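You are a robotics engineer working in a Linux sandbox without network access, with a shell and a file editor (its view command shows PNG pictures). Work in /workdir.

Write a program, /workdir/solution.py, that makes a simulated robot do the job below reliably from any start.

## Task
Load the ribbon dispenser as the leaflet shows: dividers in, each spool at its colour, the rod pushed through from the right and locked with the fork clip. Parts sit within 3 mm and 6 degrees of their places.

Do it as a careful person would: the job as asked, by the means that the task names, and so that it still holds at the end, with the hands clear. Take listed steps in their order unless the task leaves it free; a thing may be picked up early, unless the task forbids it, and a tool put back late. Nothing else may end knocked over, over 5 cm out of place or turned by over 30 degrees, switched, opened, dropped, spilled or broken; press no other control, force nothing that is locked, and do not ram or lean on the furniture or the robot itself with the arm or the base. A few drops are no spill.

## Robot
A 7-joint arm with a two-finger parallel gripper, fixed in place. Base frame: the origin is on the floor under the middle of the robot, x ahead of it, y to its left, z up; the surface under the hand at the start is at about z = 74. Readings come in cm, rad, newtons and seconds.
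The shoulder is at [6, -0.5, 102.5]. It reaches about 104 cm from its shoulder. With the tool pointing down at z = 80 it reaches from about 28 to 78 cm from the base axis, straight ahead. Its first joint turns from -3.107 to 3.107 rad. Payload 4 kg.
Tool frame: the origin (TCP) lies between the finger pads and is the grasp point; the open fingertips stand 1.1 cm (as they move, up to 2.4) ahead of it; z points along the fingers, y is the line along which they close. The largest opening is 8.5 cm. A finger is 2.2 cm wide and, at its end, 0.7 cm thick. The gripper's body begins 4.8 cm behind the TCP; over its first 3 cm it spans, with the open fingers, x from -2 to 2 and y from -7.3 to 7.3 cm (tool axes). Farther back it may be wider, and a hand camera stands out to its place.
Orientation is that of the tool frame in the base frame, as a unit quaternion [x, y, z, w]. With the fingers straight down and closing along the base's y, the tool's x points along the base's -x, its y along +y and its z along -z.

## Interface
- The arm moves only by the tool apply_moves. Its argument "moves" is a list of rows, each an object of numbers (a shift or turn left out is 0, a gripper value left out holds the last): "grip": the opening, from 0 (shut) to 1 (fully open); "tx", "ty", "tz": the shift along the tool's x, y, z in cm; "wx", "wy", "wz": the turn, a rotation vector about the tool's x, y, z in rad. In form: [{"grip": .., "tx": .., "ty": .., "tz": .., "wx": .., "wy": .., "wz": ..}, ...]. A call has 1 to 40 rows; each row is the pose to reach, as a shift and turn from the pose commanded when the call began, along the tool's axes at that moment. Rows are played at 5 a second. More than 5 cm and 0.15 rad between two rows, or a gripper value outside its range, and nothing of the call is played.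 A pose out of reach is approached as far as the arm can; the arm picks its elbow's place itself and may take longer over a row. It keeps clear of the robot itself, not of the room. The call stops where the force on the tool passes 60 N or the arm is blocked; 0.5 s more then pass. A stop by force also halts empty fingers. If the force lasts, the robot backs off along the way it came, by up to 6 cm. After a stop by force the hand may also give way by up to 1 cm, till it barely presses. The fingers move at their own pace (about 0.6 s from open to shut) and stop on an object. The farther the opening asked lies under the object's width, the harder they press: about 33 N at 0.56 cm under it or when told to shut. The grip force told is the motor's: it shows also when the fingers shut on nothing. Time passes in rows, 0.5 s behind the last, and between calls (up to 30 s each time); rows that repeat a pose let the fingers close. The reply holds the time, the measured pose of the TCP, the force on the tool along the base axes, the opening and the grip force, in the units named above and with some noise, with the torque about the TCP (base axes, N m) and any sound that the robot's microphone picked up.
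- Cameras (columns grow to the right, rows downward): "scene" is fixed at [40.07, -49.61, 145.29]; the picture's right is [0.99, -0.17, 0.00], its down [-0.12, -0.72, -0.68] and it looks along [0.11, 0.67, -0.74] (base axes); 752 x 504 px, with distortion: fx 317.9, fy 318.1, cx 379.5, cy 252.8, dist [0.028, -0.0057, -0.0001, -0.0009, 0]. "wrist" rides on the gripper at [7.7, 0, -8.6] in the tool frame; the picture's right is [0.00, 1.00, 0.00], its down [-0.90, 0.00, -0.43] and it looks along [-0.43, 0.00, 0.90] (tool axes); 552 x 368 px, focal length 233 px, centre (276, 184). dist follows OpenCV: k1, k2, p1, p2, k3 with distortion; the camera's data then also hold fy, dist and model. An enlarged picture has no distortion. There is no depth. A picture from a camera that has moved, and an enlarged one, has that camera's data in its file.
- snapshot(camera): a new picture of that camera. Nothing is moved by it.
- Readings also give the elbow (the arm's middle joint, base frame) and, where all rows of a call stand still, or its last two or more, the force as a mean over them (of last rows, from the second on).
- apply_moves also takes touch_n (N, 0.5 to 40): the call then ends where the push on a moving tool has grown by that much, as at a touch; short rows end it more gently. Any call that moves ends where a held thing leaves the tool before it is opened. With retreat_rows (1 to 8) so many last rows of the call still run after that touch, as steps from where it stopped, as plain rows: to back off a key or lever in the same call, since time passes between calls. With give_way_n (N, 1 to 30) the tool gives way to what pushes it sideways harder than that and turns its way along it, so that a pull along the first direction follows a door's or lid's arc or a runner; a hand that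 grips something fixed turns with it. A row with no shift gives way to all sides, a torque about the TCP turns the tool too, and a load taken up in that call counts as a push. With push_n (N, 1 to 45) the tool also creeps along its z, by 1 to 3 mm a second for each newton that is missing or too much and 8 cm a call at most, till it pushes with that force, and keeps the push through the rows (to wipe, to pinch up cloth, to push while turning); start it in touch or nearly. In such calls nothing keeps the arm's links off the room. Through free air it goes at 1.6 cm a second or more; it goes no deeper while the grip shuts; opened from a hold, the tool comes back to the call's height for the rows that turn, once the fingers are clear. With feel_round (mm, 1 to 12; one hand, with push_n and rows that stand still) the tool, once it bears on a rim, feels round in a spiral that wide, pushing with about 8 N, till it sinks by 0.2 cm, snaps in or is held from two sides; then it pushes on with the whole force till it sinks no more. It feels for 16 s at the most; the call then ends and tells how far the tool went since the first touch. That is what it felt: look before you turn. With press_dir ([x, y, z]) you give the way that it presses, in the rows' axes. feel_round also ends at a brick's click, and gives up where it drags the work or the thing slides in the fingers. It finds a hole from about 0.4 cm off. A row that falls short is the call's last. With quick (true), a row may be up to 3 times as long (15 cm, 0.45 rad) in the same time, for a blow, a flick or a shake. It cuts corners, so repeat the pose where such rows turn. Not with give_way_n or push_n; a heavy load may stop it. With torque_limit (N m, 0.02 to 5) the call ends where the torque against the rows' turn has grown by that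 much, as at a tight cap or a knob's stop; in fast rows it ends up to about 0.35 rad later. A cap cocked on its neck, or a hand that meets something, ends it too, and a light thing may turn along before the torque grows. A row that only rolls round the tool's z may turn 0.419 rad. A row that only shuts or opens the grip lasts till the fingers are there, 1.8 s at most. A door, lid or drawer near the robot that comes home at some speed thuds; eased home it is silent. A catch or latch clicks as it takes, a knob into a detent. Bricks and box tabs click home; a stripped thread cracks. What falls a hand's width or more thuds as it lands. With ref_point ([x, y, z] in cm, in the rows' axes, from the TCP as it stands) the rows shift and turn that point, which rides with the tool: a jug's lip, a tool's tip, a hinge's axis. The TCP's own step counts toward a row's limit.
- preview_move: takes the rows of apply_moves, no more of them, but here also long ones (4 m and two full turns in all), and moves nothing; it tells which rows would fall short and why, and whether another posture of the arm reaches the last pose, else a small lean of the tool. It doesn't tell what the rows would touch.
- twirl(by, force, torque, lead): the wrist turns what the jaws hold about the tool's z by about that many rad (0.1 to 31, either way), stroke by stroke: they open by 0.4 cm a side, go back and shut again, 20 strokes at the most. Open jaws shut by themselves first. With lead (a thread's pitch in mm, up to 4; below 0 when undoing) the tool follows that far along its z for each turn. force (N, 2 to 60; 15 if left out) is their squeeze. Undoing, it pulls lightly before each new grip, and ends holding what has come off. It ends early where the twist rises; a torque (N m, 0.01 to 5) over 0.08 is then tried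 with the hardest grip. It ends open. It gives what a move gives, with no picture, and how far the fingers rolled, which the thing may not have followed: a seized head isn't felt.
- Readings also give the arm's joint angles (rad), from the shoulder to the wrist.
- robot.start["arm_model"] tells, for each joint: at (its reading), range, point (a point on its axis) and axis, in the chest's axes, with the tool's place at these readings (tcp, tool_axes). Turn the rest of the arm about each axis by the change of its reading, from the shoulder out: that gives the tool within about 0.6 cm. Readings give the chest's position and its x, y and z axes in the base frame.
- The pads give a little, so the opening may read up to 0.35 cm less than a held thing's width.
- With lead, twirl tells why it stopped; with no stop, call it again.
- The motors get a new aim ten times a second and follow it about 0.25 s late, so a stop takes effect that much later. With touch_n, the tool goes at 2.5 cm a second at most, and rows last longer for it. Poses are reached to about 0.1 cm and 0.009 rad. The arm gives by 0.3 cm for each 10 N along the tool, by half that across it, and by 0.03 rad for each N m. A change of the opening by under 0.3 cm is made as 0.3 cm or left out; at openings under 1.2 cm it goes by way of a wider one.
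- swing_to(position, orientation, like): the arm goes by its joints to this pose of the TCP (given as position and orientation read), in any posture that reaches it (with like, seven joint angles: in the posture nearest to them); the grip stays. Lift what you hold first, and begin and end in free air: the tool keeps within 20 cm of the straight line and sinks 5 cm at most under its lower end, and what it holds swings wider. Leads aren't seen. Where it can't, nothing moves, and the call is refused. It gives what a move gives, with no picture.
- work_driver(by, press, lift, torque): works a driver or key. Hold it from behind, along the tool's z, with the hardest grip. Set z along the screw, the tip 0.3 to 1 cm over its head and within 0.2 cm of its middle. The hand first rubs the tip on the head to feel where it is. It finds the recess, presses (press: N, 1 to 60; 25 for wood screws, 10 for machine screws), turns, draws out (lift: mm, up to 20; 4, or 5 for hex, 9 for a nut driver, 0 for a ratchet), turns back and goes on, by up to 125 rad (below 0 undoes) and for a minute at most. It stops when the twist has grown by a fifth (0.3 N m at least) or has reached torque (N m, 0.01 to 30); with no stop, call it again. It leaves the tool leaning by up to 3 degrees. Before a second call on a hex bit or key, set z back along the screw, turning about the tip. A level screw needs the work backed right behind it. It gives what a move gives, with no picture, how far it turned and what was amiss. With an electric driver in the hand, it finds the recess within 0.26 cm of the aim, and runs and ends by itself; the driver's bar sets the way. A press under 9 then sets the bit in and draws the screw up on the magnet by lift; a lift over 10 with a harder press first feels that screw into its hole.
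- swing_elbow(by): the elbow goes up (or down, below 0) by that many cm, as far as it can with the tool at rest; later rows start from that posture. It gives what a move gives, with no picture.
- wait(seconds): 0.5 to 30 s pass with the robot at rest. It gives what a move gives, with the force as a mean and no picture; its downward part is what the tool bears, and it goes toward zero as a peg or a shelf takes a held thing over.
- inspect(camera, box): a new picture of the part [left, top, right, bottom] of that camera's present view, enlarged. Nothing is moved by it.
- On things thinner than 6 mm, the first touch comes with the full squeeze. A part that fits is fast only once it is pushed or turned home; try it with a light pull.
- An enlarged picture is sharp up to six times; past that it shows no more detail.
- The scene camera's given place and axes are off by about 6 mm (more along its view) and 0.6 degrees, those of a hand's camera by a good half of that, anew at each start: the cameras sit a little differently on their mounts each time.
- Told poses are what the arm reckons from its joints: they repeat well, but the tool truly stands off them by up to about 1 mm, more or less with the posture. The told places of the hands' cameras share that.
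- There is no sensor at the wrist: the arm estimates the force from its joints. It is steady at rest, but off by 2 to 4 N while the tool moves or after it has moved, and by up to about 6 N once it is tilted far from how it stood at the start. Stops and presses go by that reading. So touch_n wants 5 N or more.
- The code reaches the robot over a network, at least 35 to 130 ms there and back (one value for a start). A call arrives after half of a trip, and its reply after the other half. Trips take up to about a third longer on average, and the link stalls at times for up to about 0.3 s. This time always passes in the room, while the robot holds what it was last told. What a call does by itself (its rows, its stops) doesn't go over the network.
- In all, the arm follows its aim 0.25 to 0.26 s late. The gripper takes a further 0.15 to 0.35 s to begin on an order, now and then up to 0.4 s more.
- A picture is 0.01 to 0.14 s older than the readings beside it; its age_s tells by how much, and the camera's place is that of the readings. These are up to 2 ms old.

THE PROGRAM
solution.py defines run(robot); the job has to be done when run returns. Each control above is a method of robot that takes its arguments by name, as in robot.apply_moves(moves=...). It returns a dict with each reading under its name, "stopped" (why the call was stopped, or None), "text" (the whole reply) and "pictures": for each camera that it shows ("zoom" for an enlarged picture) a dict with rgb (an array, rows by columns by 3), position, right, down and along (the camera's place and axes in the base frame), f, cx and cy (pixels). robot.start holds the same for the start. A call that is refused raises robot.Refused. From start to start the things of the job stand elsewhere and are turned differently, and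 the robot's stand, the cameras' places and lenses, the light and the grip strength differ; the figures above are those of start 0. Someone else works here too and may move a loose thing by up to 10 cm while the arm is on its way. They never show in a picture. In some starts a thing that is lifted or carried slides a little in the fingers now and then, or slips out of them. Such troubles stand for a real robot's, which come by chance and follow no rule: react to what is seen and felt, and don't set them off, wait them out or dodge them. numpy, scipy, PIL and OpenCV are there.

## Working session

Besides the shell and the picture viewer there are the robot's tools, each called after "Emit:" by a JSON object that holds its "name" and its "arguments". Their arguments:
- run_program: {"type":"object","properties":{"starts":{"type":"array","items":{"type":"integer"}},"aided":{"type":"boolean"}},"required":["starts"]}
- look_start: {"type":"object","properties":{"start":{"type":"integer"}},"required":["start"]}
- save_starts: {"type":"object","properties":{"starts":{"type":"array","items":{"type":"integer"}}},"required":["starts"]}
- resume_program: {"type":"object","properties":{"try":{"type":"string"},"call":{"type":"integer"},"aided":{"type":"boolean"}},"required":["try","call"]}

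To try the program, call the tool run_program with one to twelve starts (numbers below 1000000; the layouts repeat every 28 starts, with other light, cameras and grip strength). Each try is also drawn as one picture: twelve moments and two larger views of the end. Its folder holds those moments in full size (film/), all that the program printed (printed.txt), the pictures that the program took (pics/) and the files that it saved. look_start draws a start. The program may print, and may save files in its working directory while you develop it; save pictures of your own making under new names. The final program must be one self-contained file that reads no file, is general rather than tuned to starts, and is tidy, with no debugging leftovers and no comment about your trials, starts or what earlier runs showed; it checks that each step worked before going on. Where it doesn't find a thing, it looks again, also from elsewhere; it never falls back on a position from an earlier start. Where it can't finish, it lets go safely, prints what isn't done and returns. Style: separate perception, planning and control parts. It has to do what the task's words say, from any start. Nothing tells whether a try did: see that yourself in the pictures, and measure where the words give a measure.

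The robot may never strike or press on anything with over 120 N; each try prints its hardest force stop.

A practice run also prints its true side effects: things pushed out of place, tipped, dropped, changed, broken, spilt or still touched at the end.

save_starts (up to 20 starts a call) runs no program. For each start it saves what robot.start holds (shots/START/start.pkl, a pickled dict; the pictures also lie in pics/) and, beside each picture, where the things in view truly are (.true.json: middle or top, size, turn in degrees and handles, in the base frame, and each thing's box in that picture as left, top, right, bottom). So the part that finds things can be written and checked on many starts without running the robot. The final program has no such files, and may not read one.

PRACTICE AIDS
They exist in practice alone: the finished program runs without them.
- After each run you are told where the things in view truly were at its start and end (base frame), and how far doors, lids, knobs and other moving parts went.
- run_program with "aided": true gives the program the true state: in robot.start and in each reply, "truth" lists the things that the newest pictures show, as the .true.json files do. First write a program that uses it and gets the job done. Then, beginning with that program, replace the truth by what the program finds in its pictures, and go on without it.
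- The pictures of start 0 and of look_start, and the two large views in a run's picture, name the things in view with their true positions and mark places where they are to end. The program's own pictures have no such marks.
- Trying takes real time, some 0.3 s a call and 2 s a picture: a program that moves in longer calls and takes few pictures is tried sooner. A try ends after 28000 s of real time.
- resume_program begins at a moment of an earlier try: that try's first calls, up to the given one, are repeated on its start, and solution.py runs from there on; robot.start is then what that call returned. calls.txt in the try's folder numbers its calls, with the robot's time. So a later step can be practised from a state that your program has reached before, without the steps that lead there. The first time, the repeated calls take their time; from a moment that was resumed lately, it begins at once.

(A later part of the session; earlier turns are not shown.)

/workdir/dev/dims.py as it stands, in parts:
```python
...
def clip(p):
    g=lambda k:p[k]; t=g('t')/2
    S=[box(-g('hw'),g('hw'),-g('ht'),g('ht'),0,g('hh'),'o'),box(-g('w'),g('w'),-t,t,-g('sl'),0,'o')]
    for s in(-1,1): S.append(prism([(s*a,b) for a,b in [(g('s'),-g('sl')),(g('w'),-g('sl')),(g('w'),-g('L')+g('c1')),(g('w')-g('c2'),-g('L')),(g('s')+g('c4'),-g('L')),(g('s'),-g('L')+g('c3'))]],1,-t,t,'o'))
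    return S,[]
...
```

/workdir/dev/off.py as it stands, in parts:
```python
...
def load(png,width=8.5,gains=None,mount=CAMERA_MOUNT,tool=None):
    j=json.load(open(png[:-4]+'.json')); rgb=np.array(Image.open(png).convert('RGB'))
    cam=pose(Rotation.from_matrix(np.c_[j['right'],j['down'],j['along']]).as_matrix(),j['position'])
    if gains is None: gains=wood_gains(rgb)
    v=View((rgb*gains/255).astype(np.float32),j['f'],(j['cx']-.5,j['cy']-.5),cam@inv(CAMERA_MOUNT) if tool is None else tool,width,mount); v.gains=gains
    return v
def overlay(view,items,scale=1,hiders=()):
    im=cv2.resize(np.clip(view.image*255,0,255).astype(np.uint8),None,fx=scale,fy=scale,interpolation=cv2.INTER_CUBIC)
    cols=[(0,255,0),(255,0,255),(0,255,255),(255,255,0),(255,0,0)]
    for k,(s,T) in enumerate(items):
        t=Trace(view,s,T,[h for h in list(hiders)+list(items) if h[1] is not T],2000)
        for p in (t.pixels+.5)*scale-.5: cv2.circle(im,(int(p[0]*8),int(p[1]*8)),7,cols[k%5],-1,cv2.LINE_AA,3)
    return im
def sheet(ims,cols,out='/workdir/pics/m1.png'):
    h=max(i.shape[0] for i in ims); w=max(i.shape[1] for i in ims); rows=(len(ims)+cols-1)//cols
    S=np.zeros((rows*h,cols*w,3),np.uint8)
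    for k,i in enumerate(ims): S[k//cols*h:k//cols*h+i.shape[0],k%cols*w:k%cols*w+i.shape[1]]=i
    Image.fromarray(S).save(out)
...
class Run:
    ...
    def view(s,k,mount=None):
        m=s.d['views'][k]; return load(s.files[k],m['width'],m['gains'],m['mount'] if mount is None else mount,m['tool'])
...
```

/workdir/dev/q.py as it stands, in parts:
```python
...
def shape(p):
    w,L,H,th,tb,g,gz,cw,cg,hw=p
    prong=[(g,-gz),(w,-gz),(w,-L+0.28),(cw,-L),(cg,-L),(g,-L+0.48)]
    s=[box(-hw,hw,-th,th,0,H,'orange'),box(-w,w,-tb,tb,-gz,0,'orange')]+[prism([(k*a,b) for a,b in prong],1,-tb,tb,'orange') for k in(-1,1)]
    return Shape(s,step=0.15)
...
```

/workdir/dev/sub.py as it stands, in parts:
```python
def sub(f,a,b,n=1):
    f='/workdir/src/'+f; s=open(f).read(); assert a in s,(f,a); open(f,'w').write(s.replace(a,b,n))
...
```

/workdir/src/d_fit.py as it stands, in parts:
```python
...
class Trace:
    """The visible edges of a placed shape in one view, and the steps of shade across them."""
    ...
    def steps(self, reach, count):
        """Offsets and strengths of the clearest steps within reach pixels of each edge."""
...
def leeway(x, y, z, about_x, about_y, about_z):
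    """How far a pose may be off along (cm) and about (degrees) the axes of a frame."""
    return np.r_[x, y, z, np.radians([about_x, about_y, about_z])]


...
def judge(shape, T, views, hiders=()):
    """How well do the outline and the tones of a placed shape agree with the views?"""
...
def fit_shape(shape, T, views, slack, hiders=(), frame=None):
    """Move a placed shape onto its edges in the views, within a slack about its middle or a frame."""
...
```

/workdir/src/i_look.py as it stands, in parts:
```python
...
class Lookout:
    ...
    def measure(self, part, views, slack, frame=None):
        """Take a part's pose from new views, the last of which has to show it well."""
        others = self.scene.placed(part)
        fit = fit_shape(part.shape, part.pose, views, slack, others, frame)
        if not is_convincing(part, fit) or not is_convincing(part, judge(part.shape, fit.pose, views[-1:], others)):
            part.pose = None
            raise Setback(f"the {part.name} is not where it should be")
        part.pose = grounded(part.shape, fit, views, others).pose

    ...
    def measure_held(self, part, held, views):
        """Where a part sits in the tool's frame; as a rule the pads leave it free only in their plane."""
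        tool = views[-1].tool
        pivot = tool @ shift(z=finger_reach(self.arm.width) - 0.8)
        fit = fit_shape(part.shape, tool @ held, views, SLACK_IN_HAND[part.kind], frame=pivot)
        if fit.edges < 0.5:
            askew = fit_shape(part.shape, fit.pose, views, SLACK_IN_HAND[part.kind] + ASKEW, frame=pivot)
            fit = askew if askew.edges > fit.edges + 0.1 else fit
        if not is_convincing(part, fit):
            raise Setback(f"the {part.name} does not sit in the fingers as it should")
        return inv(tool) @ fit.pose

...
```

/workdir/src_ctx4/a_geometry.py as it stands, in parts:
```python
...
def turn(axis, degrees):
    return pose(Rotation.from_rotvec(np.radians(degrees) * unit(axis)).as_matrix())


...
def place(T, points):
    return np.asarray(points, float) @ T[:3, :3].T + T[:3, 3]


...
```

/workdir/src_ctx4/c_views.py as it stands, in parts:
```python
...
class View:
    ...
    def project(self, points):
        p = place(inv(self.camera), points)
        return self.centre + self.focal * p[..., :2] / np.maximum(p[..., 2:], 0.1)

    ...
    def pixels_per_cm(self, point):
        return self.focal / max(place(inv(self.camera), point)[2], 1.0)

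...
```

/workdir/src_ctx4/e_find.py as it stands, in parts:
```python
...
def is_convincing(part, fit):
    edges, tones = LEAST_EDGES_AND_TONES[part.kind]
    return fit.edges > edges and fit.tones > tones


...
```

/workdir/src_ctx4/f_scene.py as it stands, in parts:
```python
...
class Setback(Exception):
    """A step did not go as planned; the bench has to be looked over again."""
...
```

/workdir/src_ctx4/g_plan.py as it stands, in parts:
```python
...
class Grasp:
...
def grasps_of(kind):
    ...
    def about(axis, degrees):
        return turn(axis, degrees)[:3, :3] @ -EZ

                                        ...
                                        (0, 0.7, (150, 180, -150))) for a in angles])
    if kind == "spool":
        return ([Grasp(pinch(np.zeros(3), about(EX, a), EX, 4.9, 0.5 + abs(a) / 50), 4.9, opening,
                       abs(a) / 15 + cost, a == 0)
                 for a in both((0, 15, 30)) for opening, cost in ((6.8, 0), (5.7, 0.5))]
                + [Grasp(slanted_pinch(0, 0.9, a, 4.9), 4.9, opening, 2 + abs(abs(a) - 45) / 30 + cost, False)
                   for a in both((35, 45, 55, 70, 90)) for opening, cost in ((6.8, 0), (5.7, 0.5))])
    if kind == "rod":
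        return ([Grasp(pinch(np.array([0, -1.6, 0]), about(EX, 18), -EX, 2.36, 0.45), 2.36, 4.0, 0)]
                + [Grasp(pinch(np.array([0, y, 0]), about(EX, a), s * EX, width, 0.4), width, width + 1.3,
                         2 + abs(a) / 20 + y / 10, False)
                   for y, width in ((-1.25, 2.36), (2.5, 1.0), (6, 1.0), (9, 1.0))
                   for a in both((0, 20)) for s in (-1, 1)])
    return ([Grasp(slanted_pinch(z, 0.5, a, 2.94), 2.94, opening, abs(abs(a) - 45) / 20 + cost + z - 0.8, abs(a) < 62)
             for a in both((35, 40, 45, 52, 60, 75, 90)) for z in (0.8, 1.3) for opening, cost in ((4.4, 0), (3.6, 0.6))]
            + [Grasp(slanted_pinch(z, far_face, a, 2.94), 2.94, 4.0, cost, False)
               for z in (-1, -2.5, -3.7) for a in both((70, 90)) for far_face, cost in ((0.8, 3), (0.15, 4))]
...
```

View /workdir/pics/m1.png

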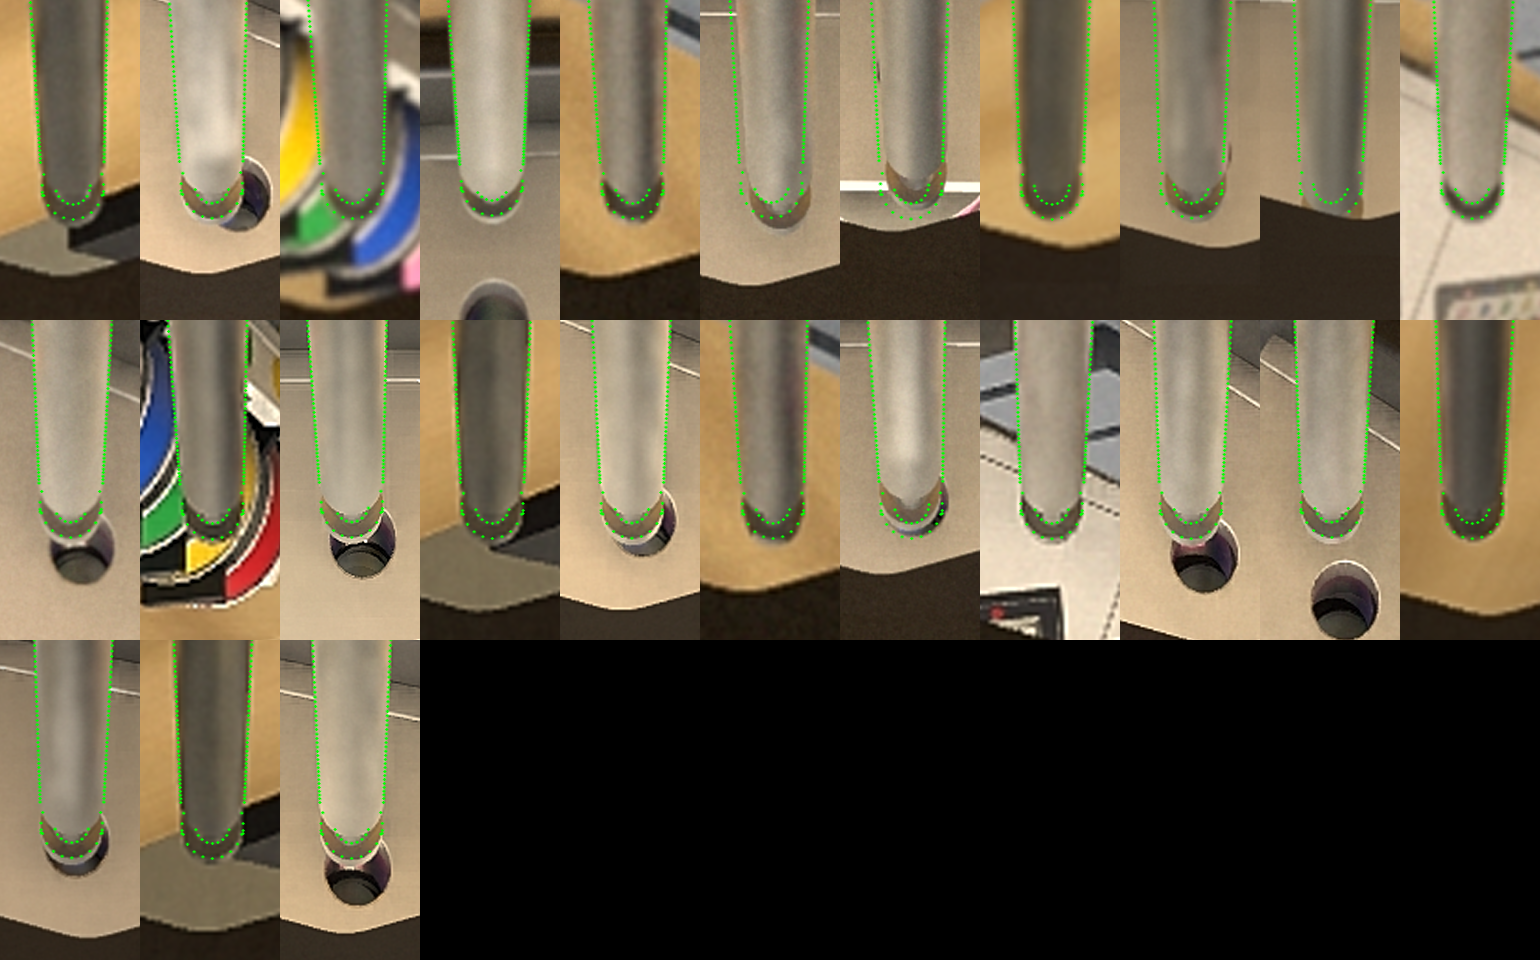

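```bash
cd /workdir && sed -n 41,274p src/e_find.py
```

```text
def surround(thing, margin):
    """The corners of a box round a thing."""
    return place(thing.pose, list(product(*zip(thing.shape.low - margin, thing.shape.high + margin))))


def facing_like(T, earlier):
    """A pose or its half turn, whichever lies nearer to an earlier one."""
    return T if earlier is None or T[:3, 0] @ earlier[:3, 0] > 0 else T @ turn(EZ, 180)


def cover(view, placed, margin=0.0, tone=None):
    """The pixels of the hand and of the placed shapes, or of what in them may pass for a tone."""
    def may_pass(solid):
        return int(tone is None or solid.tone in (tone, "print") or (solid.tone, tone) == ("dark", "black"))

    canvas = view.paint(*view.hand)
    canvas = cv2.dilate(canvas, np.ones((3, 3), np.uint8), iterations=int(view.focal / 80))
    things = np.zeros_like(canvas)
    for shape, T in placed:
        things |= view.paint(shape, T, value=may_pass)
    grow = int(margin * view.focal / max(view.eye[2] - TABLE_Z, 5))
    return (canvas | cv2.dilate(things, np.ones((2 * grow + 1, 2 * grow + 1), np.uint8))) > 0


def blobs(view, tone, explained, least_width):
    """Middles and areas (cm2 at table height) of the unexplained patches of a tone."""
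    scale = view.focal / max(view.eye[2] - TABLE_Z, 5)
    mask = ((view.tone(tone) > 0.5) & ~explained).astype(np.uint8)
    disc = cv2.getStructuringElement(cv2.MORPH_ELLIPSE, (max(int(least_width * scale), 2),) * 2)
    mask = cv2.morphologyEx(mask, cv2.MORPH_OPEN, disc)
    _, labels = cv2.connectedComponents(cv2.dilate(mask, np.ones((int(scale) | 1,) * 2, np.uint8)))
    found = []
    for label in range(1, labels.max() + 1):
        rows, columns = np.nonzero((labels == label) & (mask > 0))
        found.append((np.array([columns.mean(), rows.mean()]), len(rows) / scale ** 2))
    return found


def sightings(views, tone, explained, least_width):
    """Points in the room, with areas, where the views show patches of a tone."""
    found = []
    layers = [cv2.blur(v.tone(tone) * ~hidden, (5, 5)) for v, hidden in zip(views, explained)]
    for view, hidden in zip(views, explained):
        for pixel, area in blobs(view, tone, hidden, least_width):
            points = np.array([view.at_height(pixel, TABLE_Z + h) for h in np.arange(0.3, 9, 0.3)])
            votes = 0.3 * np.exp(-(points[:, 2] - TABLE_Z) / 4)
            for other, layer in zip(views, layers):
                if other is not view:
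                    votes += other.sample(layer, other.project(points)[None])[0]
            weights = np.maximum(votes - 0.8 * votes.max(), 0)
            found.append((np.average(points, axis=0, weights=weights), area))
    found.sort(key=lambda sighting: -sighting[1])
    return [s for k, s in enumerate(found)
            if all(np.linalg.norm((s[0] - t[0])[:2]) > 3 for t in found[:k])]


class Matcher:
    """Slides the outline of a shape over one view, near a point of the room."""

    def __init__(self, view, tone, near, around, hidden, pixels_per_cm):
        self.view = view = view.reduced(pixels_per_cm / view.pixels_per_cm(near))
        self.tone, self.scale = tone, view.pixels_per_cm(near)
        self.around = int(around * self.scale)
        layers = np.dstack([view.tone(tone) - 0.4, view.grain])
        layers[cv2.resize(hidden.astype(np.uint8), tuple(view.size), interpolation=cv2.INTER_NEAREST) > 0] = 0
        self.border = self.around + int(25 * self.scale)
        self.layers = np.pad(layers, [(self.border,) * 2] * 2 + [(0, 0)])

    def best(self, shape, T):
        """The score of the best slide, and the pixel where it puts the shape's middle."""
        ring = max(int(0.7 * self.scale), 2)
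        pixels = self.view.project(place(T, shape.corners))
        first, last = np.floor(pixels.min(0)).astype(int) - ring - 1, np.ceil(pixels.max(0)).astype(int) + ring + 2
        (left, top), (right, bottom) = first + self.border - self.around, last + self.border + self.around
        if min(left, top) < 0 or right > self.layers.shape[1] or bottom > self.layers.shape[0]:
            return -1.0, pixels.mean(0)
        canvas = self.view.paint(shape, T, np.zeros((last - first)[::-1], np.uint8), first,
                                 lambda solid: 1 if solid.tone == "metal" else 2)
        inside = (canvas == 2).astype(np.uint8)
        outside = (cv2.dilate(inside, np.ones((2 * ring + 1,) * 2, np.uint8)) > 0) & (canvas == 0)
        outline = edge_directions(cv2.GaussianBlur((canvas > 0).astype(np.float32), (0, 0), 0.7), 0.2)
        pattern = np.dstack([inside / max(inside.sum(), 1) - 0.7 * outside / max(outside.sum(), 1),
                             outline / np.linalg.norm(outline, axis=2).sum()])
        scores = cv2.matchTemplate(self.layers[top:bottom, left:right], pattern.astype(np.float32), cv2.TM_CCORR)
        _, score, _, corner = cv2.minMaxLoc(scores)
        return score, self.view.project(place(T, shape.middle)) + corner - self.around


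def find_fixture(shape, views, placed, on_bench):
    """Where a thing of this shape stands on the table, among the patches that are not yet explained."""
    guesses = []
    for view in views:
        hidden = cover(view, placed, 0.3)
        for pixel, area in blobs(view, "mixed", hidden, 1.0):
            near = view.at_height(pixel, TABLE_Z + 1)
            if area > 15 and on_bench(near):
                matcher = Matcher(view, "mixed", near, min(3 + area / 25, 16), hidden, 3.0)
                for yaw in range(0, 180, 5):
                    T = shift(near[0], near[1], TABLE_Z) @ turn(EZ, yaw)
                    middle = place(T, shape.middle)
                    score, pixel = matcher.best(shape, T)
                    guesses.append((score, moved(T, matcher.view.at_height(pixel, middle[2]) - middle)))
    guesses = [T for _, T in sorted(guesses, key=lambda guess: -guess[0]) if on_bench(T[:3, 3])]
    fits = [fit_shape(shape, T, views, ON_TABLE, placed) for T in distinct(shape, guesses, 4, 1.5)]
    return max(fits, key=lambda fit: fit.edges * min(fit.seen, 0.5), default=Fit(None))


def gap_between(shape, T, U):
    """How far the corners of a shape in one pose lie from those in the other."""
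    corners = shape.corners[::max(len(shape.corners) // 80, 1)]
    return np.linalg.norm(place(T, corners)[:, None] - place(U, shape.corners), axis=2).min(1).max()


def distinct(shape, poses, count, apart):
    kept = []
    for T in poses:
        if all(gap_between(shape, T, U) > apart for U in kept):
            kept.append(T)
            if len(kept) == count:
                break
    return kept


def crossing(views, pixels, fallback):
    """The point nearest to the rays through these pixels."""
    A, b = 1e-3 * np.eye(3), 1e-3 * fallback
    for view, pixel in zip(views, pixels):
        ray = unit(view.at_height(pixel, TABLE_Z) - view.eye)
        across = np.eye(3) - np.outer(ray, ray)
        A, b = A + across, b + across @ view.eye
    return np.linalg.solve(A, b)


def find_loose(shape, tone, attitudes, views, near, placed):
    """The pose of a part that lies in any of the attitudes with its patch of tone near a point."""
    matchers = [Matcher(view, tone, near, 2.5, cover(view, []), 5.0) for view in views]
    patch = np.mean([solid.middle for solid in shape.solids if solid.tone != "metal"], axis=0)
    guesses = []
    for R in attitudes:
        T = moved(R, near - place(R, patch))
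        scores, pixels = zip(*(matcher.best(shape, T) for matcher in matchers))
        middle = place(T, shape.middle)
        middle_seen = crossing([matcher.view for matcher in matchers], pixels, middle)
        miss = max(np.linalg.norm(m.view.project(middle_seen) - p) / m.scale for m, p in zip(matchers, pixels))
        guesses.append((np.mean(scores) - 0.3 * miss, moved(T, middle_seen - middle)))
    guesses = [T for _, T in sorted(guesses, key=lambda guess: -guess[0])]
    slack = FREE * np.r_[1, 1, 1, [min(4 / shape.radius, 1)] * 3]
    fits = [fit_shape(shape, T, views, slack, placed) for T in distinct(shape, guesses, 6, 0.9)]
    best = max(fits, key=lambda fit: fit.quality * min(fit.seen, 0.6) + min(clearance(shape, fit.pose, placed) + 0.3, 0))
    again = fit_shape(shape, best.pose, views, slack / 2, placed)
    return max(best, again, key=lambda fit: fit.quality)


def find_seated(part, seats, views, placed):
    """The pose of a part that sits in one of the seats."""
    def likeness(T):
        points = place(T, part.shape.skin[part.shape.skin_tone == part.tone])
        return np.prod([view.sample(view.tone(part.tone), view.project(points)[None]).mean() for view in views])

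    likely = [T for T in sorted(seats, key=likeness, reverse=True)[:4] if likeness(T) > 0.05]
    fits = [fit_shape(part.shape, T, views, slack_of(part, 0.6, 6), placed) for T in likely]
    return max(fits, key=lambda fit: fit.quality, default=Fit(None))


def dot_votes(views, dispenser, rows):
    """For each bay and colour, how well the bay's dots in these rows show that colour."""
    votes = np.zeros((len(BAY_Y), len(COLOURS)))
    for view, (x, z) in product(views, rows):
        points = place(dispenser, [(x, y, z) for y in BAY_Y])
        seen = view.unhidden(points, [(DISPENSER, dispenser)])
        for k, colour in enumerate(COLOURS):
            votes[:, k] += seen * view.sample(view.tone(colour), view.project(points)[None])[0]
    return votes


def dots_shown(views, dispenser):
    """How well the views show dots on what this pose makes the dispenser's front."""
    return dot_votes(views, dispenser, FRONT_DOTS).sum()


def bay_colours(views, dispenser):
    """The colour of each bay, or None if its dots do not tell."""
    votes = dot_votes(views, dispenser, FRONT_DOTS + FLOOR_DOTS)
    bays, colours = linear_sum_assignment(-votes)
    return [COLOURS[k] for k in colours] if np.sum(votes[bays, colours] > 1) >= len(bays) - 1 else None


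def find_backdrop(view):
    """The leaflet at the back, as a slab that leans away from the long line where the table's wood ends."""
    _, labels = cv2.connectedComponents((view.tone("wood") > 0.5).astype(np.uint8))
    table = labels == 1 + np.bincount(labels.ravel(), minlength=2)[1:].argmax()
    feet = np.array([view.at_height(np.array([column, row]), TABLE_Z)
                     for column, row in enumerate(table.argmax(0)) if row > 0]).reshape(-1, 3)
    for x in np.arange(60, 95, 0.5):
        line = feet[np.abs(feet[:, 0] - x) < 1]
        if len(set(np.round(line[:, 1]))) > 30:
            foot = np.median(line[:, 0])
            ends = feet[np.abs(feet[:, 0] - foot) < 1.5, 1]
            side = np.array([(-0.5, 0), (20, 0), (20, 32), (15, 32)]) + (foot, TABLE_Z)
            return Shape([prism(side, 1, ends.min() - 1, ends.max() + 1, "print")], step=2.0)
    return None


def bare_table(views, on_bench):
    """The points of the table, a cm apart, that one of the views shows as plain wood."""
    points = np.array([p for p in product(range(25, 90), range(-60, 61), [TABLE_Z]) if on_bench(p)])
    return points[np.any([view.unhidden(points, [])
                          & (view.sample(view.tone("wood"), view.project(points)[None])[0] > 0.5)
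                          for view in views], axis=0)]


def facing(normal, spin):
    """A pose whose y is the normal, spun about it."""
    y = unit(normal)
    x = unit(np.cross(y, EZ)) if abs(y[2]) < 0.999 else EX
    return pose(np.c_[x, y, np.cross(x, y)]) @ turn(EY, spin)


def directions(elevation, count, sweep=360):
    e, a = np.radians(elevation), np.radians(np.arange(count) * sweep / count)
    return list(np.c_[np.cos(e) * np.cos(a), np.cos(e) * np.sin(a), np.full(count, np.sin(e))])


def attitudes(kind):
    """The ways a part may lie: first those on a level top, then those leaning on something."""
    if kind == "rod":
        return [[facing(d, 0) for e in slopes for d in directions(e, 90)]
                for slopes in ((-3,), (-26, -18, -10, -3, 5, 13, 21, 29))]
    edgeways = directions(0, 12, 180)
    leaning = directions(70, 8) + directions(50, 12) + directions(25, 14)
    if kind == "spool":
        return [[facing(d, 0) for d in [EZ] + edgeways + leaning]]
    return [[facing(EZ, spin) for spin in range(0, 360, 10)],
            [facing(d, spin) for d in [EZ] + edgeways + leaning for spin in range(0, 360, 20)]]
```

```bash
cd /workdir && python3 - <<'E'
exec(open('dev/sub.py').read())
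sub('e_find.py','def dot_votes','''def tip_shown(view, T):
    """How well a view shows the groove near the rod's tip, and the sides that lead up to it."""
    trace = Trace(view, ROD, T, (), 2000)
    along, crosswise = place(inv(T), trace.points)[:, 1], np.abs(trace.normal[:, 1]) > 0.4
    groove, sides = crosswise & (along > ROD_LENGTH - 2.7), ~crosswise & (along > ROD_LENGTH - 6.5)
    if groove.sum() < 5 or not sides.any():
        return 0.0
    where, strength = trace.steps(4, 3)
    hits = np.max(strength * np.exp(-0.5 * (where / 1.3) ** 2), axis=1)
    return hits[groove].mean() * np.sqrt(hits[sides].mean() + 0.1)


def fit_held_rod(T, views, pivot):
    """The rod's even sides do not tell how it has swung between the pads, so its tip is sought."""
    for swings in (np.arange(-12, 12, 0.25), np.arange(-2, 2, 0.125)):
        poses = [pivot @ turn(EY, swing) @ turn(EZ, aside) @ inv(pivot) @ T
                 for swing in swings for aside in (-0.3, 0, 0.3)]
        T = max(poses, key=lambda U: sum(tip_shown(view, U) for view in views))
        fit = fit_shape(ROD, T, views, leeway(0.2, 0.05, 0.2, 0.4, 0.6, 0.6), frame=pivot)
        T = fit.pose
    return fit if max(tip_shown(view, T) for view in views) > 0.2 else Fit(T)


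def dot_votes''')
sub('i_look.py','''        if not is_convincing(part, fit):
            raise Setback(f"the {part.name} does not sit''','''        if part.kind == "rod":
            fit = fit_held_rod(fit.pose, views, pivot)
        if not is_convincing(part, fit):
            raise Setback(f"the {part.name} does not sit''')
sub('i_look.py','''        if not is_convincing(part, fit) or not is_convincing(part, judge(part.shape, fit.pose, views[-1:], others)):
''','''        last = fit_shape(part.shape, fit.pose, views[-1:], leeway(0.15, 0.15, 0.15, 0, 0, 0), others)
        if not is_convincing(part, fit) or not is_convincing(part, last):
''')
sub('g_plan.py','about(EX, 18), -EX, 2.36, 0.45)','about(EX, 21), -EX, 2.36, 0.45)')
E
cat > /tmp/t.py <<'E'
exec(open('/workdir/dev/off.py').read())
M=pickle.load(open('/workdir/dev/mounts.pkl','rb'))
ims=[]
for name in M:
    R=Run(name); L=open(R.dir+'/log.txt').read()
    for n in [int(x) for x in re.findall(r'fit#(\d+) measure_held rod',L)][:3]:
        f=R.fit(n); vs=[R.view(k,M[name]) for k in f['views']]; v=vs[0]; t0=time.time()
        g=fit_shape(ROD,f['T'],vs,f['slack'],(),f['frame']); g=fit_held_rod(g.pose,vs,f['frame'])
        H=inv(v.tool)@g.pose
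        print(name,n,len(vs),'e %.2f'%g.edges,['%.2f'%tip_shown(u,g.pose) for u in vs],'knob',place(H,(0,-1.6,0)),'tip',place(H,(0,ROD_LENGTH,0)),'%.1fs'%(time.time()-t0))
        c=v.project(place(g.pose,(0,ROD_LENGTH-2,0))); z=90/v.pixels_per_cm(place(g.pose,(0,ROD_LENGTH-2,0)))*0.7
        a=overlay(v,[(ROD,g.pose)],z); y=int(np.clip(c[1]*z-170,0,a.shape[0]-260)); x=int(c[0]*z-70); ims.append(a[y:y+260,x:x+140])
sheet(ims,9)
E
python3 /tmp/t.py
```

```text
018_start33 536 1 e 0.87 ['0.70'] knob [-0.08  0.02  2.02] tip [-18.53   0.4    7.62] 0.9s
018_start33 537 2 e 0.61 ['0.69', '0.75'] knob [0.06 0.01 1.8 ] tip [-18.35   0.37   7.53] 1.6s
018_start12 136 1 e 0.66 ['0.70'] knob [-0.14 -0.02  1.81] tip [-18.42   0.12   7.94] 1.0s
018_start12 137 2 e 0.73 ['0.86', '0.86'] knob [-0.05  0.    1.58] tip [-17.84   0.01   9.02] 1.7s
018_start27 136 1 e 0.67 ['0.78'] knob [ 0.06 -0.01  1.93] tip [-18.28   0.14   7.87] 1.0s
018_start27 137 2 e 0.61 ['0.62', '0.70'] knob [0.22 0.01 1.66] tip [-18.07   0.13   7.75] 1.8s
018_start27 139 2 e 0.58 ['0.52', '0.66'] knob [0.2  0.01 1.73] tip [-18.24   0.02   7.36] 1.9s
018_start18 207 1 e 0.74 ['0.56'] knob [-0.09 -0.    2.14] tip [-18.48   0.18   7.94] 1.0s
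018_start18 208 2 e 0.47 ['0.51', '0.55'] knob [0.12 0.   1.77] tip [-18.19   0.15   7.79] 1.8s
018_start18 210 2 e 0.00 ['0.04', '0.14'] knob [0.02 0.   2.07] tip [-18.44  -0.02   7.64] 1.7s
016_start20 232 1 e 0.66 ['0.92'] knob [ 0.09 -0.01  1.8 ] tip [-18.25  -0.09   7.74] 1.0s
016_start20 233 2 e 0.82 ['0.78', '0.83'] knob [ 0.21 -0.    1.59] tip [-18.09  -0.06   7.68] 1.7s
016_start26 199 1 e 0.78 ['0.83'] knob [ 0.15 -0.    1.61] tip [-18.17   0.03   7.63] 1.0s
016_start26 200 2 e 0.74 ['0.66', '0.72'] knob [0.19 0.01 1.54] tip [-18.11   0.04   7.61] 1.7s
016_start5 136 1 e 0.86 ['0.78'] knob [-0.04  0.01  1.86] tip [-18.4    0.06   7.72] 1.0s
016_start5 137 2 e 0.75 ['0.78', '0.82'] knob [0.12 0.01 1.6 ] tip [-18.2    0.04   7.61] 1.7s
016_start27 135 1 e 0.70 ['0.84'] knob [ 0.11 -0.02  1.86] tip [-18.25   0.14   7.75] 1.0s
016_start27 136 2 e 0.66 ['0.53', '0.65'] knob [ 0.2  -0.02  1.7 ] tip [-18.14   0.15   7.67] 1.7s
015_start2 137 1 e 0.73 ['0.86'] knob [0.16 0.02 1.86] tip [-18.26   0.14   7.55] 0.9s
015_start2 138 2 e 0.73 ['0.70', '0.79'] knob [0.13 0.   1.92] tip [-18.3    0.14   7.59] 1.7s
015_start2 171 2 e 0.74 ['0.82', '0.88'] knob [0.09 0.01 1.92] tip [-18.12   0.1    8.25] 1.7s
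015_start7 203 1 e 0.82 ['0.70'] knob [-0.08 -0.01  2.06] tip [-18.47  -0.05   7.86] 0.9s
015_start7 204 2 e 0.59 ['0.51', '0.55'] knob [ 0.11 -0.02  1.76] tip [-18.22  -0.03   7.74] 1.6s
015_start5 330 1 e 0.86 ['0.81'] knob [0.01 0.04 1.75] tip [-18.34   0.01   7.68] 0.9s
015_start5 331 2 e 0.84 ['0.77', '0.87'] knob [0.1  0.03 1.59] tip [-18.21   0.01   7.61] 1.5s
```

```bash
cd /workdir; wc -l src/*.py; cat src/j_job.py
```

```text
   17 src/0_head.py
  200 src/a_geometry.py
  167 src/b_shapes.py
  140 src/c_views.py
  166 src/d_fit.py
  297 src/e_find.py
  149 src/f_scene.py
  406 src/g_plan.py
  106 src/h_arm.py
  193 src/i_look.py
  225 src/j_job.py
 2066 total


# --------------------------------------------------------------------------
# Control: the job
# --------------------------------------------------------------------------

MOST_STEPS = 90
FEEL = 7  # N, the lightest touch that the arm tells from its own friction
OVERSHOOT = 0.8  # how far beyond a seat the hand aims, to end on a touch


class Loader:
    """Takes one part after the other to its seat in the dispenser."""

    def __init__(self, robot):
        self.arm, self.scene = Arm(robot), Scene()
        self.camera = Camera(robot, self.arm)
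        self.lookout = Lookout(self.camera, self.arm, self.scene)
        self.grasp, self.misses, self.pressed, self.in_doubt = None, 0, False, True

    def step(self):
        """Do the next thing that the job needs. After a setback, that is to look the bench over."""
        scene = self.scene
        try:
            if self.in_doubt:
                self.check_hand()
                self.lookout.take_stock()
            elif scene.in_hand is not None:
                self.put(scene.in_hand)
            elif due_parts(scene) == [scene.clip] and clip_entered(scene) and not self.pressed:
                self.press_clip()
            else:
                self.pick(next_part(scene))
            self.in_doubt = False
        except Setback as setback:
            print(f"Looking again: {setback}.")
            self.in_doubt = True

    def finish(self):
        """Set down what the hand still holds, and take the hand clear of the bench."""
        arm, scene = self.arm, self.scene
        self.check_hand()
        if scene.in_hand is not None:
            self.set_down(plan_put(scene, scene.in_hand, self.grasp, np.inf))
            scene.in_hand = None
            arm.grip(release_opening(self.grasp))
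        arm.rise(scene.floor)
        arm.glide(raised(arm.aim, max(scene.floor + 10 - lowest(arm.aim), 0)))

    def check_hand(self):
        """Notice a part that has left the fingers, and open them if they are empty."""
        if self.scene.in_hand is not None and self.arm.width < self.grasp.width - 0.3:
            self.scene.in_hand = None
        if self.scene.in_hand is None:
            self.arm.load = None
            self.arm.rise(self.scene.floor)
            self.arm.grip(OPEN)

    # Taking a part

    def pick(self, part):
        arm, scene = self.arm, self.scene
        views = self.lookout.size_up(part)
        plan = plan_part(scene, part)
        if plan is None:
            raise Setback(f"the {part.name} cannot be reached")
        grasp, tool = plan.grasp, inv(part.pose) @ plan.pick
        arm.travel(raised(plan.pick, 4.5), scene.floor, grasp.opening)
        views.append(self.camera.close_up(surround(part, 1.5)))
        self.lookout.measure(part, views, leeway(0.3, 0.3, 0.2, 0, 0, 2), shift(*part.middle))
        tool, entered = part.pose @ tool, rod_entered(scene) if part is scene.rod else None
        arm.glide(arm.steer(tool), touch=FEEL)
        if (arm.pose - tool)[2, 3] > 0.7:
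            raise Setback(f"the fingers met something over the {part.name}")
        arm.grip(0)
        if abs(arm.width - grasp.width) > 0.3:
            arm.grip(grasp.opening)
            raise Setback(f"the fingers missed the {part.name}")
        part.pose, scene.in_hand, self.misses, self.pressed = None, part, 0, False
        self.hold(inv(grasp.tool), grasp)
        if entered is not None:
            self.draw_rod_out(entered)
        arm.rise(scene.floor)
        self.look_at_held()

    def hold(self, held, grasp):
        self.grasp = replace(grasp, tool=inv(held))
        self.arm.load = place(held, self.scene.in_hand.shape.corners)

    def look_at_held(self, *more_views):
        part, held = self.scene.in_hand, inv(self.grasp.tool)
        view = self.camera.close_up(surround(replace(part, pose=self.arm.pose @ held), 1.5))
        self.hold(self.lookout.measure_held(part, held, [*more_views, view]), self.grasp)
        return view

    def draw_rod_out(self, entered):
        rod = self.arm.pose @ inv(self.grasp.tool)
        level = min((self.scene.rod_seat(ROD_LENGTH - entered) @ turned for turned in symmetries("rod")),
                    key=lambda T: angle_between(T[:3, 2], rod[:3, 2]))
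        self.arm.glide(level @ self.grasp.tool, level @ shift(y=-entered - 1) @ self.grasp.tool, step=1.0)

    # Putting a part in its place

    def put(self, part):
        arm, scene = self.arm, self.scene
        target = plan_put(scene, part, self.grasp, self.misses)
        self.misses += 1
        if target.fixture is None:
            self.set_down(target)
            return self.let_go(part, target, target.pose)
        arm.travel(moved(target.pose, target.way * target.standoff) @ self.grasp.tool, scene.floor)
        seat = self.line_up(part, target)
        insert = {"divider": self.lower_divider, "spool": self.lower_spool,
                  "rod": self.push_rod, "clip": self.slide_clip}[part.kind]
        if insert(seat, target) or not self.back_out(seat, target):
            self.let_go(part, target, seat)

    def set_down(self, target):
        """Lower the held part till it touches the table."""
        arm, tool = self.arm, target.pose @ self.grasp.tool
        arm.travel(raised(tool, self.scene.floor - lowest(tool, arm.load)), self.scene.floor)
        if arm.glide(raised(tool, target.standoff), touch=FEEL) == "done":
            arm.glide(raised(tool, -OVERSHOOT), step=0.4, touch=FEEL)

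    def line_up(self, part, target):
        """Measure the held part and its fixture in the same pictures. Returns the part's seat."""
        wide = self.camera.close_up(surround(target.fixture, 1.0))
        close = self.look_at_held(wide)
        held = (part.shape, self.arm.pose @ inv(self.grasp.tool))
        slack = END_ON if part is self.scene.rod else NEAR_BY
        return self.lookout.measure_fixture(target.fixture, [wide, close], slack, [held]) @ target.pose

    def short_of(self, seat, way):
        """How far the held part is from its seat, along the way by which it enters."""
        return (self.arm.pose - seat @ self.grasp.tool)[:3, 3] @ way

    def slide_in(self, seat, way, start, tolerance, sideways):
        """Go along a way to the seat; where the part catches, lift it off and try a little aside."""
        arm, goal = self.arm, seat @ self.grasp.tool
        arm.glide(arm.steer(moved(goal, way * start)), touch=FEEL)
        end, left = arm.steer(moved(goal, -OVERSHOOT * way)), np.inf
        offsets, offset = iter(sideways), np.zeros(3)
        while offset is not None:
            arm.glide(moved(end, offset), step=0.4, touch=FEEL)
            before, left = left, self.short_of(seat, way)
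            if left < tolerance:
                return True
            if left > before - 0.15:
                back, offset = moved(arm.aim, 0.4 * way), next(offsets, None)
                if offset is not None:
                    arm.glide(back, moved(end, offset + way * ((back - end)[:3, 3] @ way)))
        return False

    def lower(self, seat, start, tolerance):
        across, along = seat[:3, 0], seat[:3, 1]
        sideways = [along * y for y in (0.15, -0.15, 0.3, -0.3)] + [across * x for x in (0.3, -0.3)]
        return self.slide_in(seat, EZ, start, tolerance, sideways)

    def lower_divider(self, seat, target):
        """A divider is seen edge on, so only the touch tells if it has slid down in the fingers."""
        depth = SIDE_TOP - FLOOR_Z if target.is_final else RACK_TOP - REST_FLOOR
        if self.lower(seat, depth + 0.9, depth - 0.4):
            return True
        slid = min(self.short_of(seat, EZ), depth)
        self.hold(inv(self.grasp.tool) @ shift(z=-slid), self.grasp)
        return False

    def lower_spool(self, seat, target):
        return self.lower(seat, target.standoff - 0.9, 0.8)

    def push_rod(self, seat, target):
        across = self.scene.dispenser.pose[:3, 0]
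        sideways = [0.2 * EZ, -0.2 * EZ, 0.2 * across, -0.2 * across]
        return self.slide_in(seat, -seat[:3, 1], target.standoff - 1, 0.3, sideways)

    def slide_clip(self, seat, target):
        """Lay the prongs against the end wall, then slide them down it into the guide."""
        arm, outward = self.arm, target.fixture.pose[:3, 1]
        over_guide = raised(seat @ self.grasp.tool, GUIDE_TOP - FLOOR_Z + 0.7)
        arm.glide(arm.steer(moved(raised(over_guide, 2), 0.5 * outward)), touch=FEEL)
        arm.glide(arm.steer(moved(over_guide, 0.5 * outward)), touch=FEEL)
        arm.glide(arm.steer(moved(over_guide, -0.2 * outward)), step=0.15, touch=5)
        arm.glide(raised(arm.aim, -self.short_of(seat, EZ) - OVERSHOOT), step=0.3, touch=12)
        return self.short_of(seat, EZ) < GUIDE_TOP - FLOOR_Z - 0.5

    def back_out(self, seat, target):
        """Take a part that does not go in out again. Returns whether it came."""
        arm = self.arm
        return arm.glide(arm.steer(moved(seat, target.way * target.standoff) @ self.grasp.tool), step=1.5) == "done"

    def let_go(self, part, target, seat):
        """Open the fingers, take them off, and see that the part has stayed."""
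        arm, scene = self.arm, self.scene
        stays_short = target.is_final and part.kind in ("rod", "clip")
        part.pose = moved(seat, target.way * max(self.short_of(seat, target.way), 0) * stays_short)
        tool, scene.in_hand = arm.pose, None
        arm.grip(release_opening(self.grasp))
        arm.rise(scene.floor)
        self.lookout.check(part, target.fixture, tool)
        if target.is_final and not scene.is_home(part) and not (part is scene.clip and clip_entered(scene)):
            raise Setback(f"the {part.name} is not in its seat")

    def press_clip(self):
        """Push the clip home with the fingertips on its head."""
        arm, clip = self.arm, self.scene.clip
        tool, self.pressed = plan_press(self.scene), True
        arm.travel(raised(tool, 1.0), self.scene.floor, 0)
        arm.glide(arm.steer(tool), step=0.3, touch=FEEL)
        arm.glide(raised(arm.aim, -clip_entered(self.scene) - 3), step=0.3, touch=35)
        clip.pose = raised(clip.pose, (arm.pose - tool)[2, 3])
        arm.rise(self.scene.floor)
        self.lookout.check(clip, self.scene.dispenser, tool)


def run(robot):
    loader = Loader(robot)
    for _ in range(MOST_STEPS):
        if not loader.scene.is_done():
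            loader.step()
    try:
        loader.finish()
    except Setback as setback:
        print(f"While leaving the bench: {setback}.")
    left = [part.name for part in loader.scene.parts if not loader.scene.is_home(part)]
    print("Not in place: " + ", ".join(left) + "." if left else "The dispenser is loaded and locked.")
```

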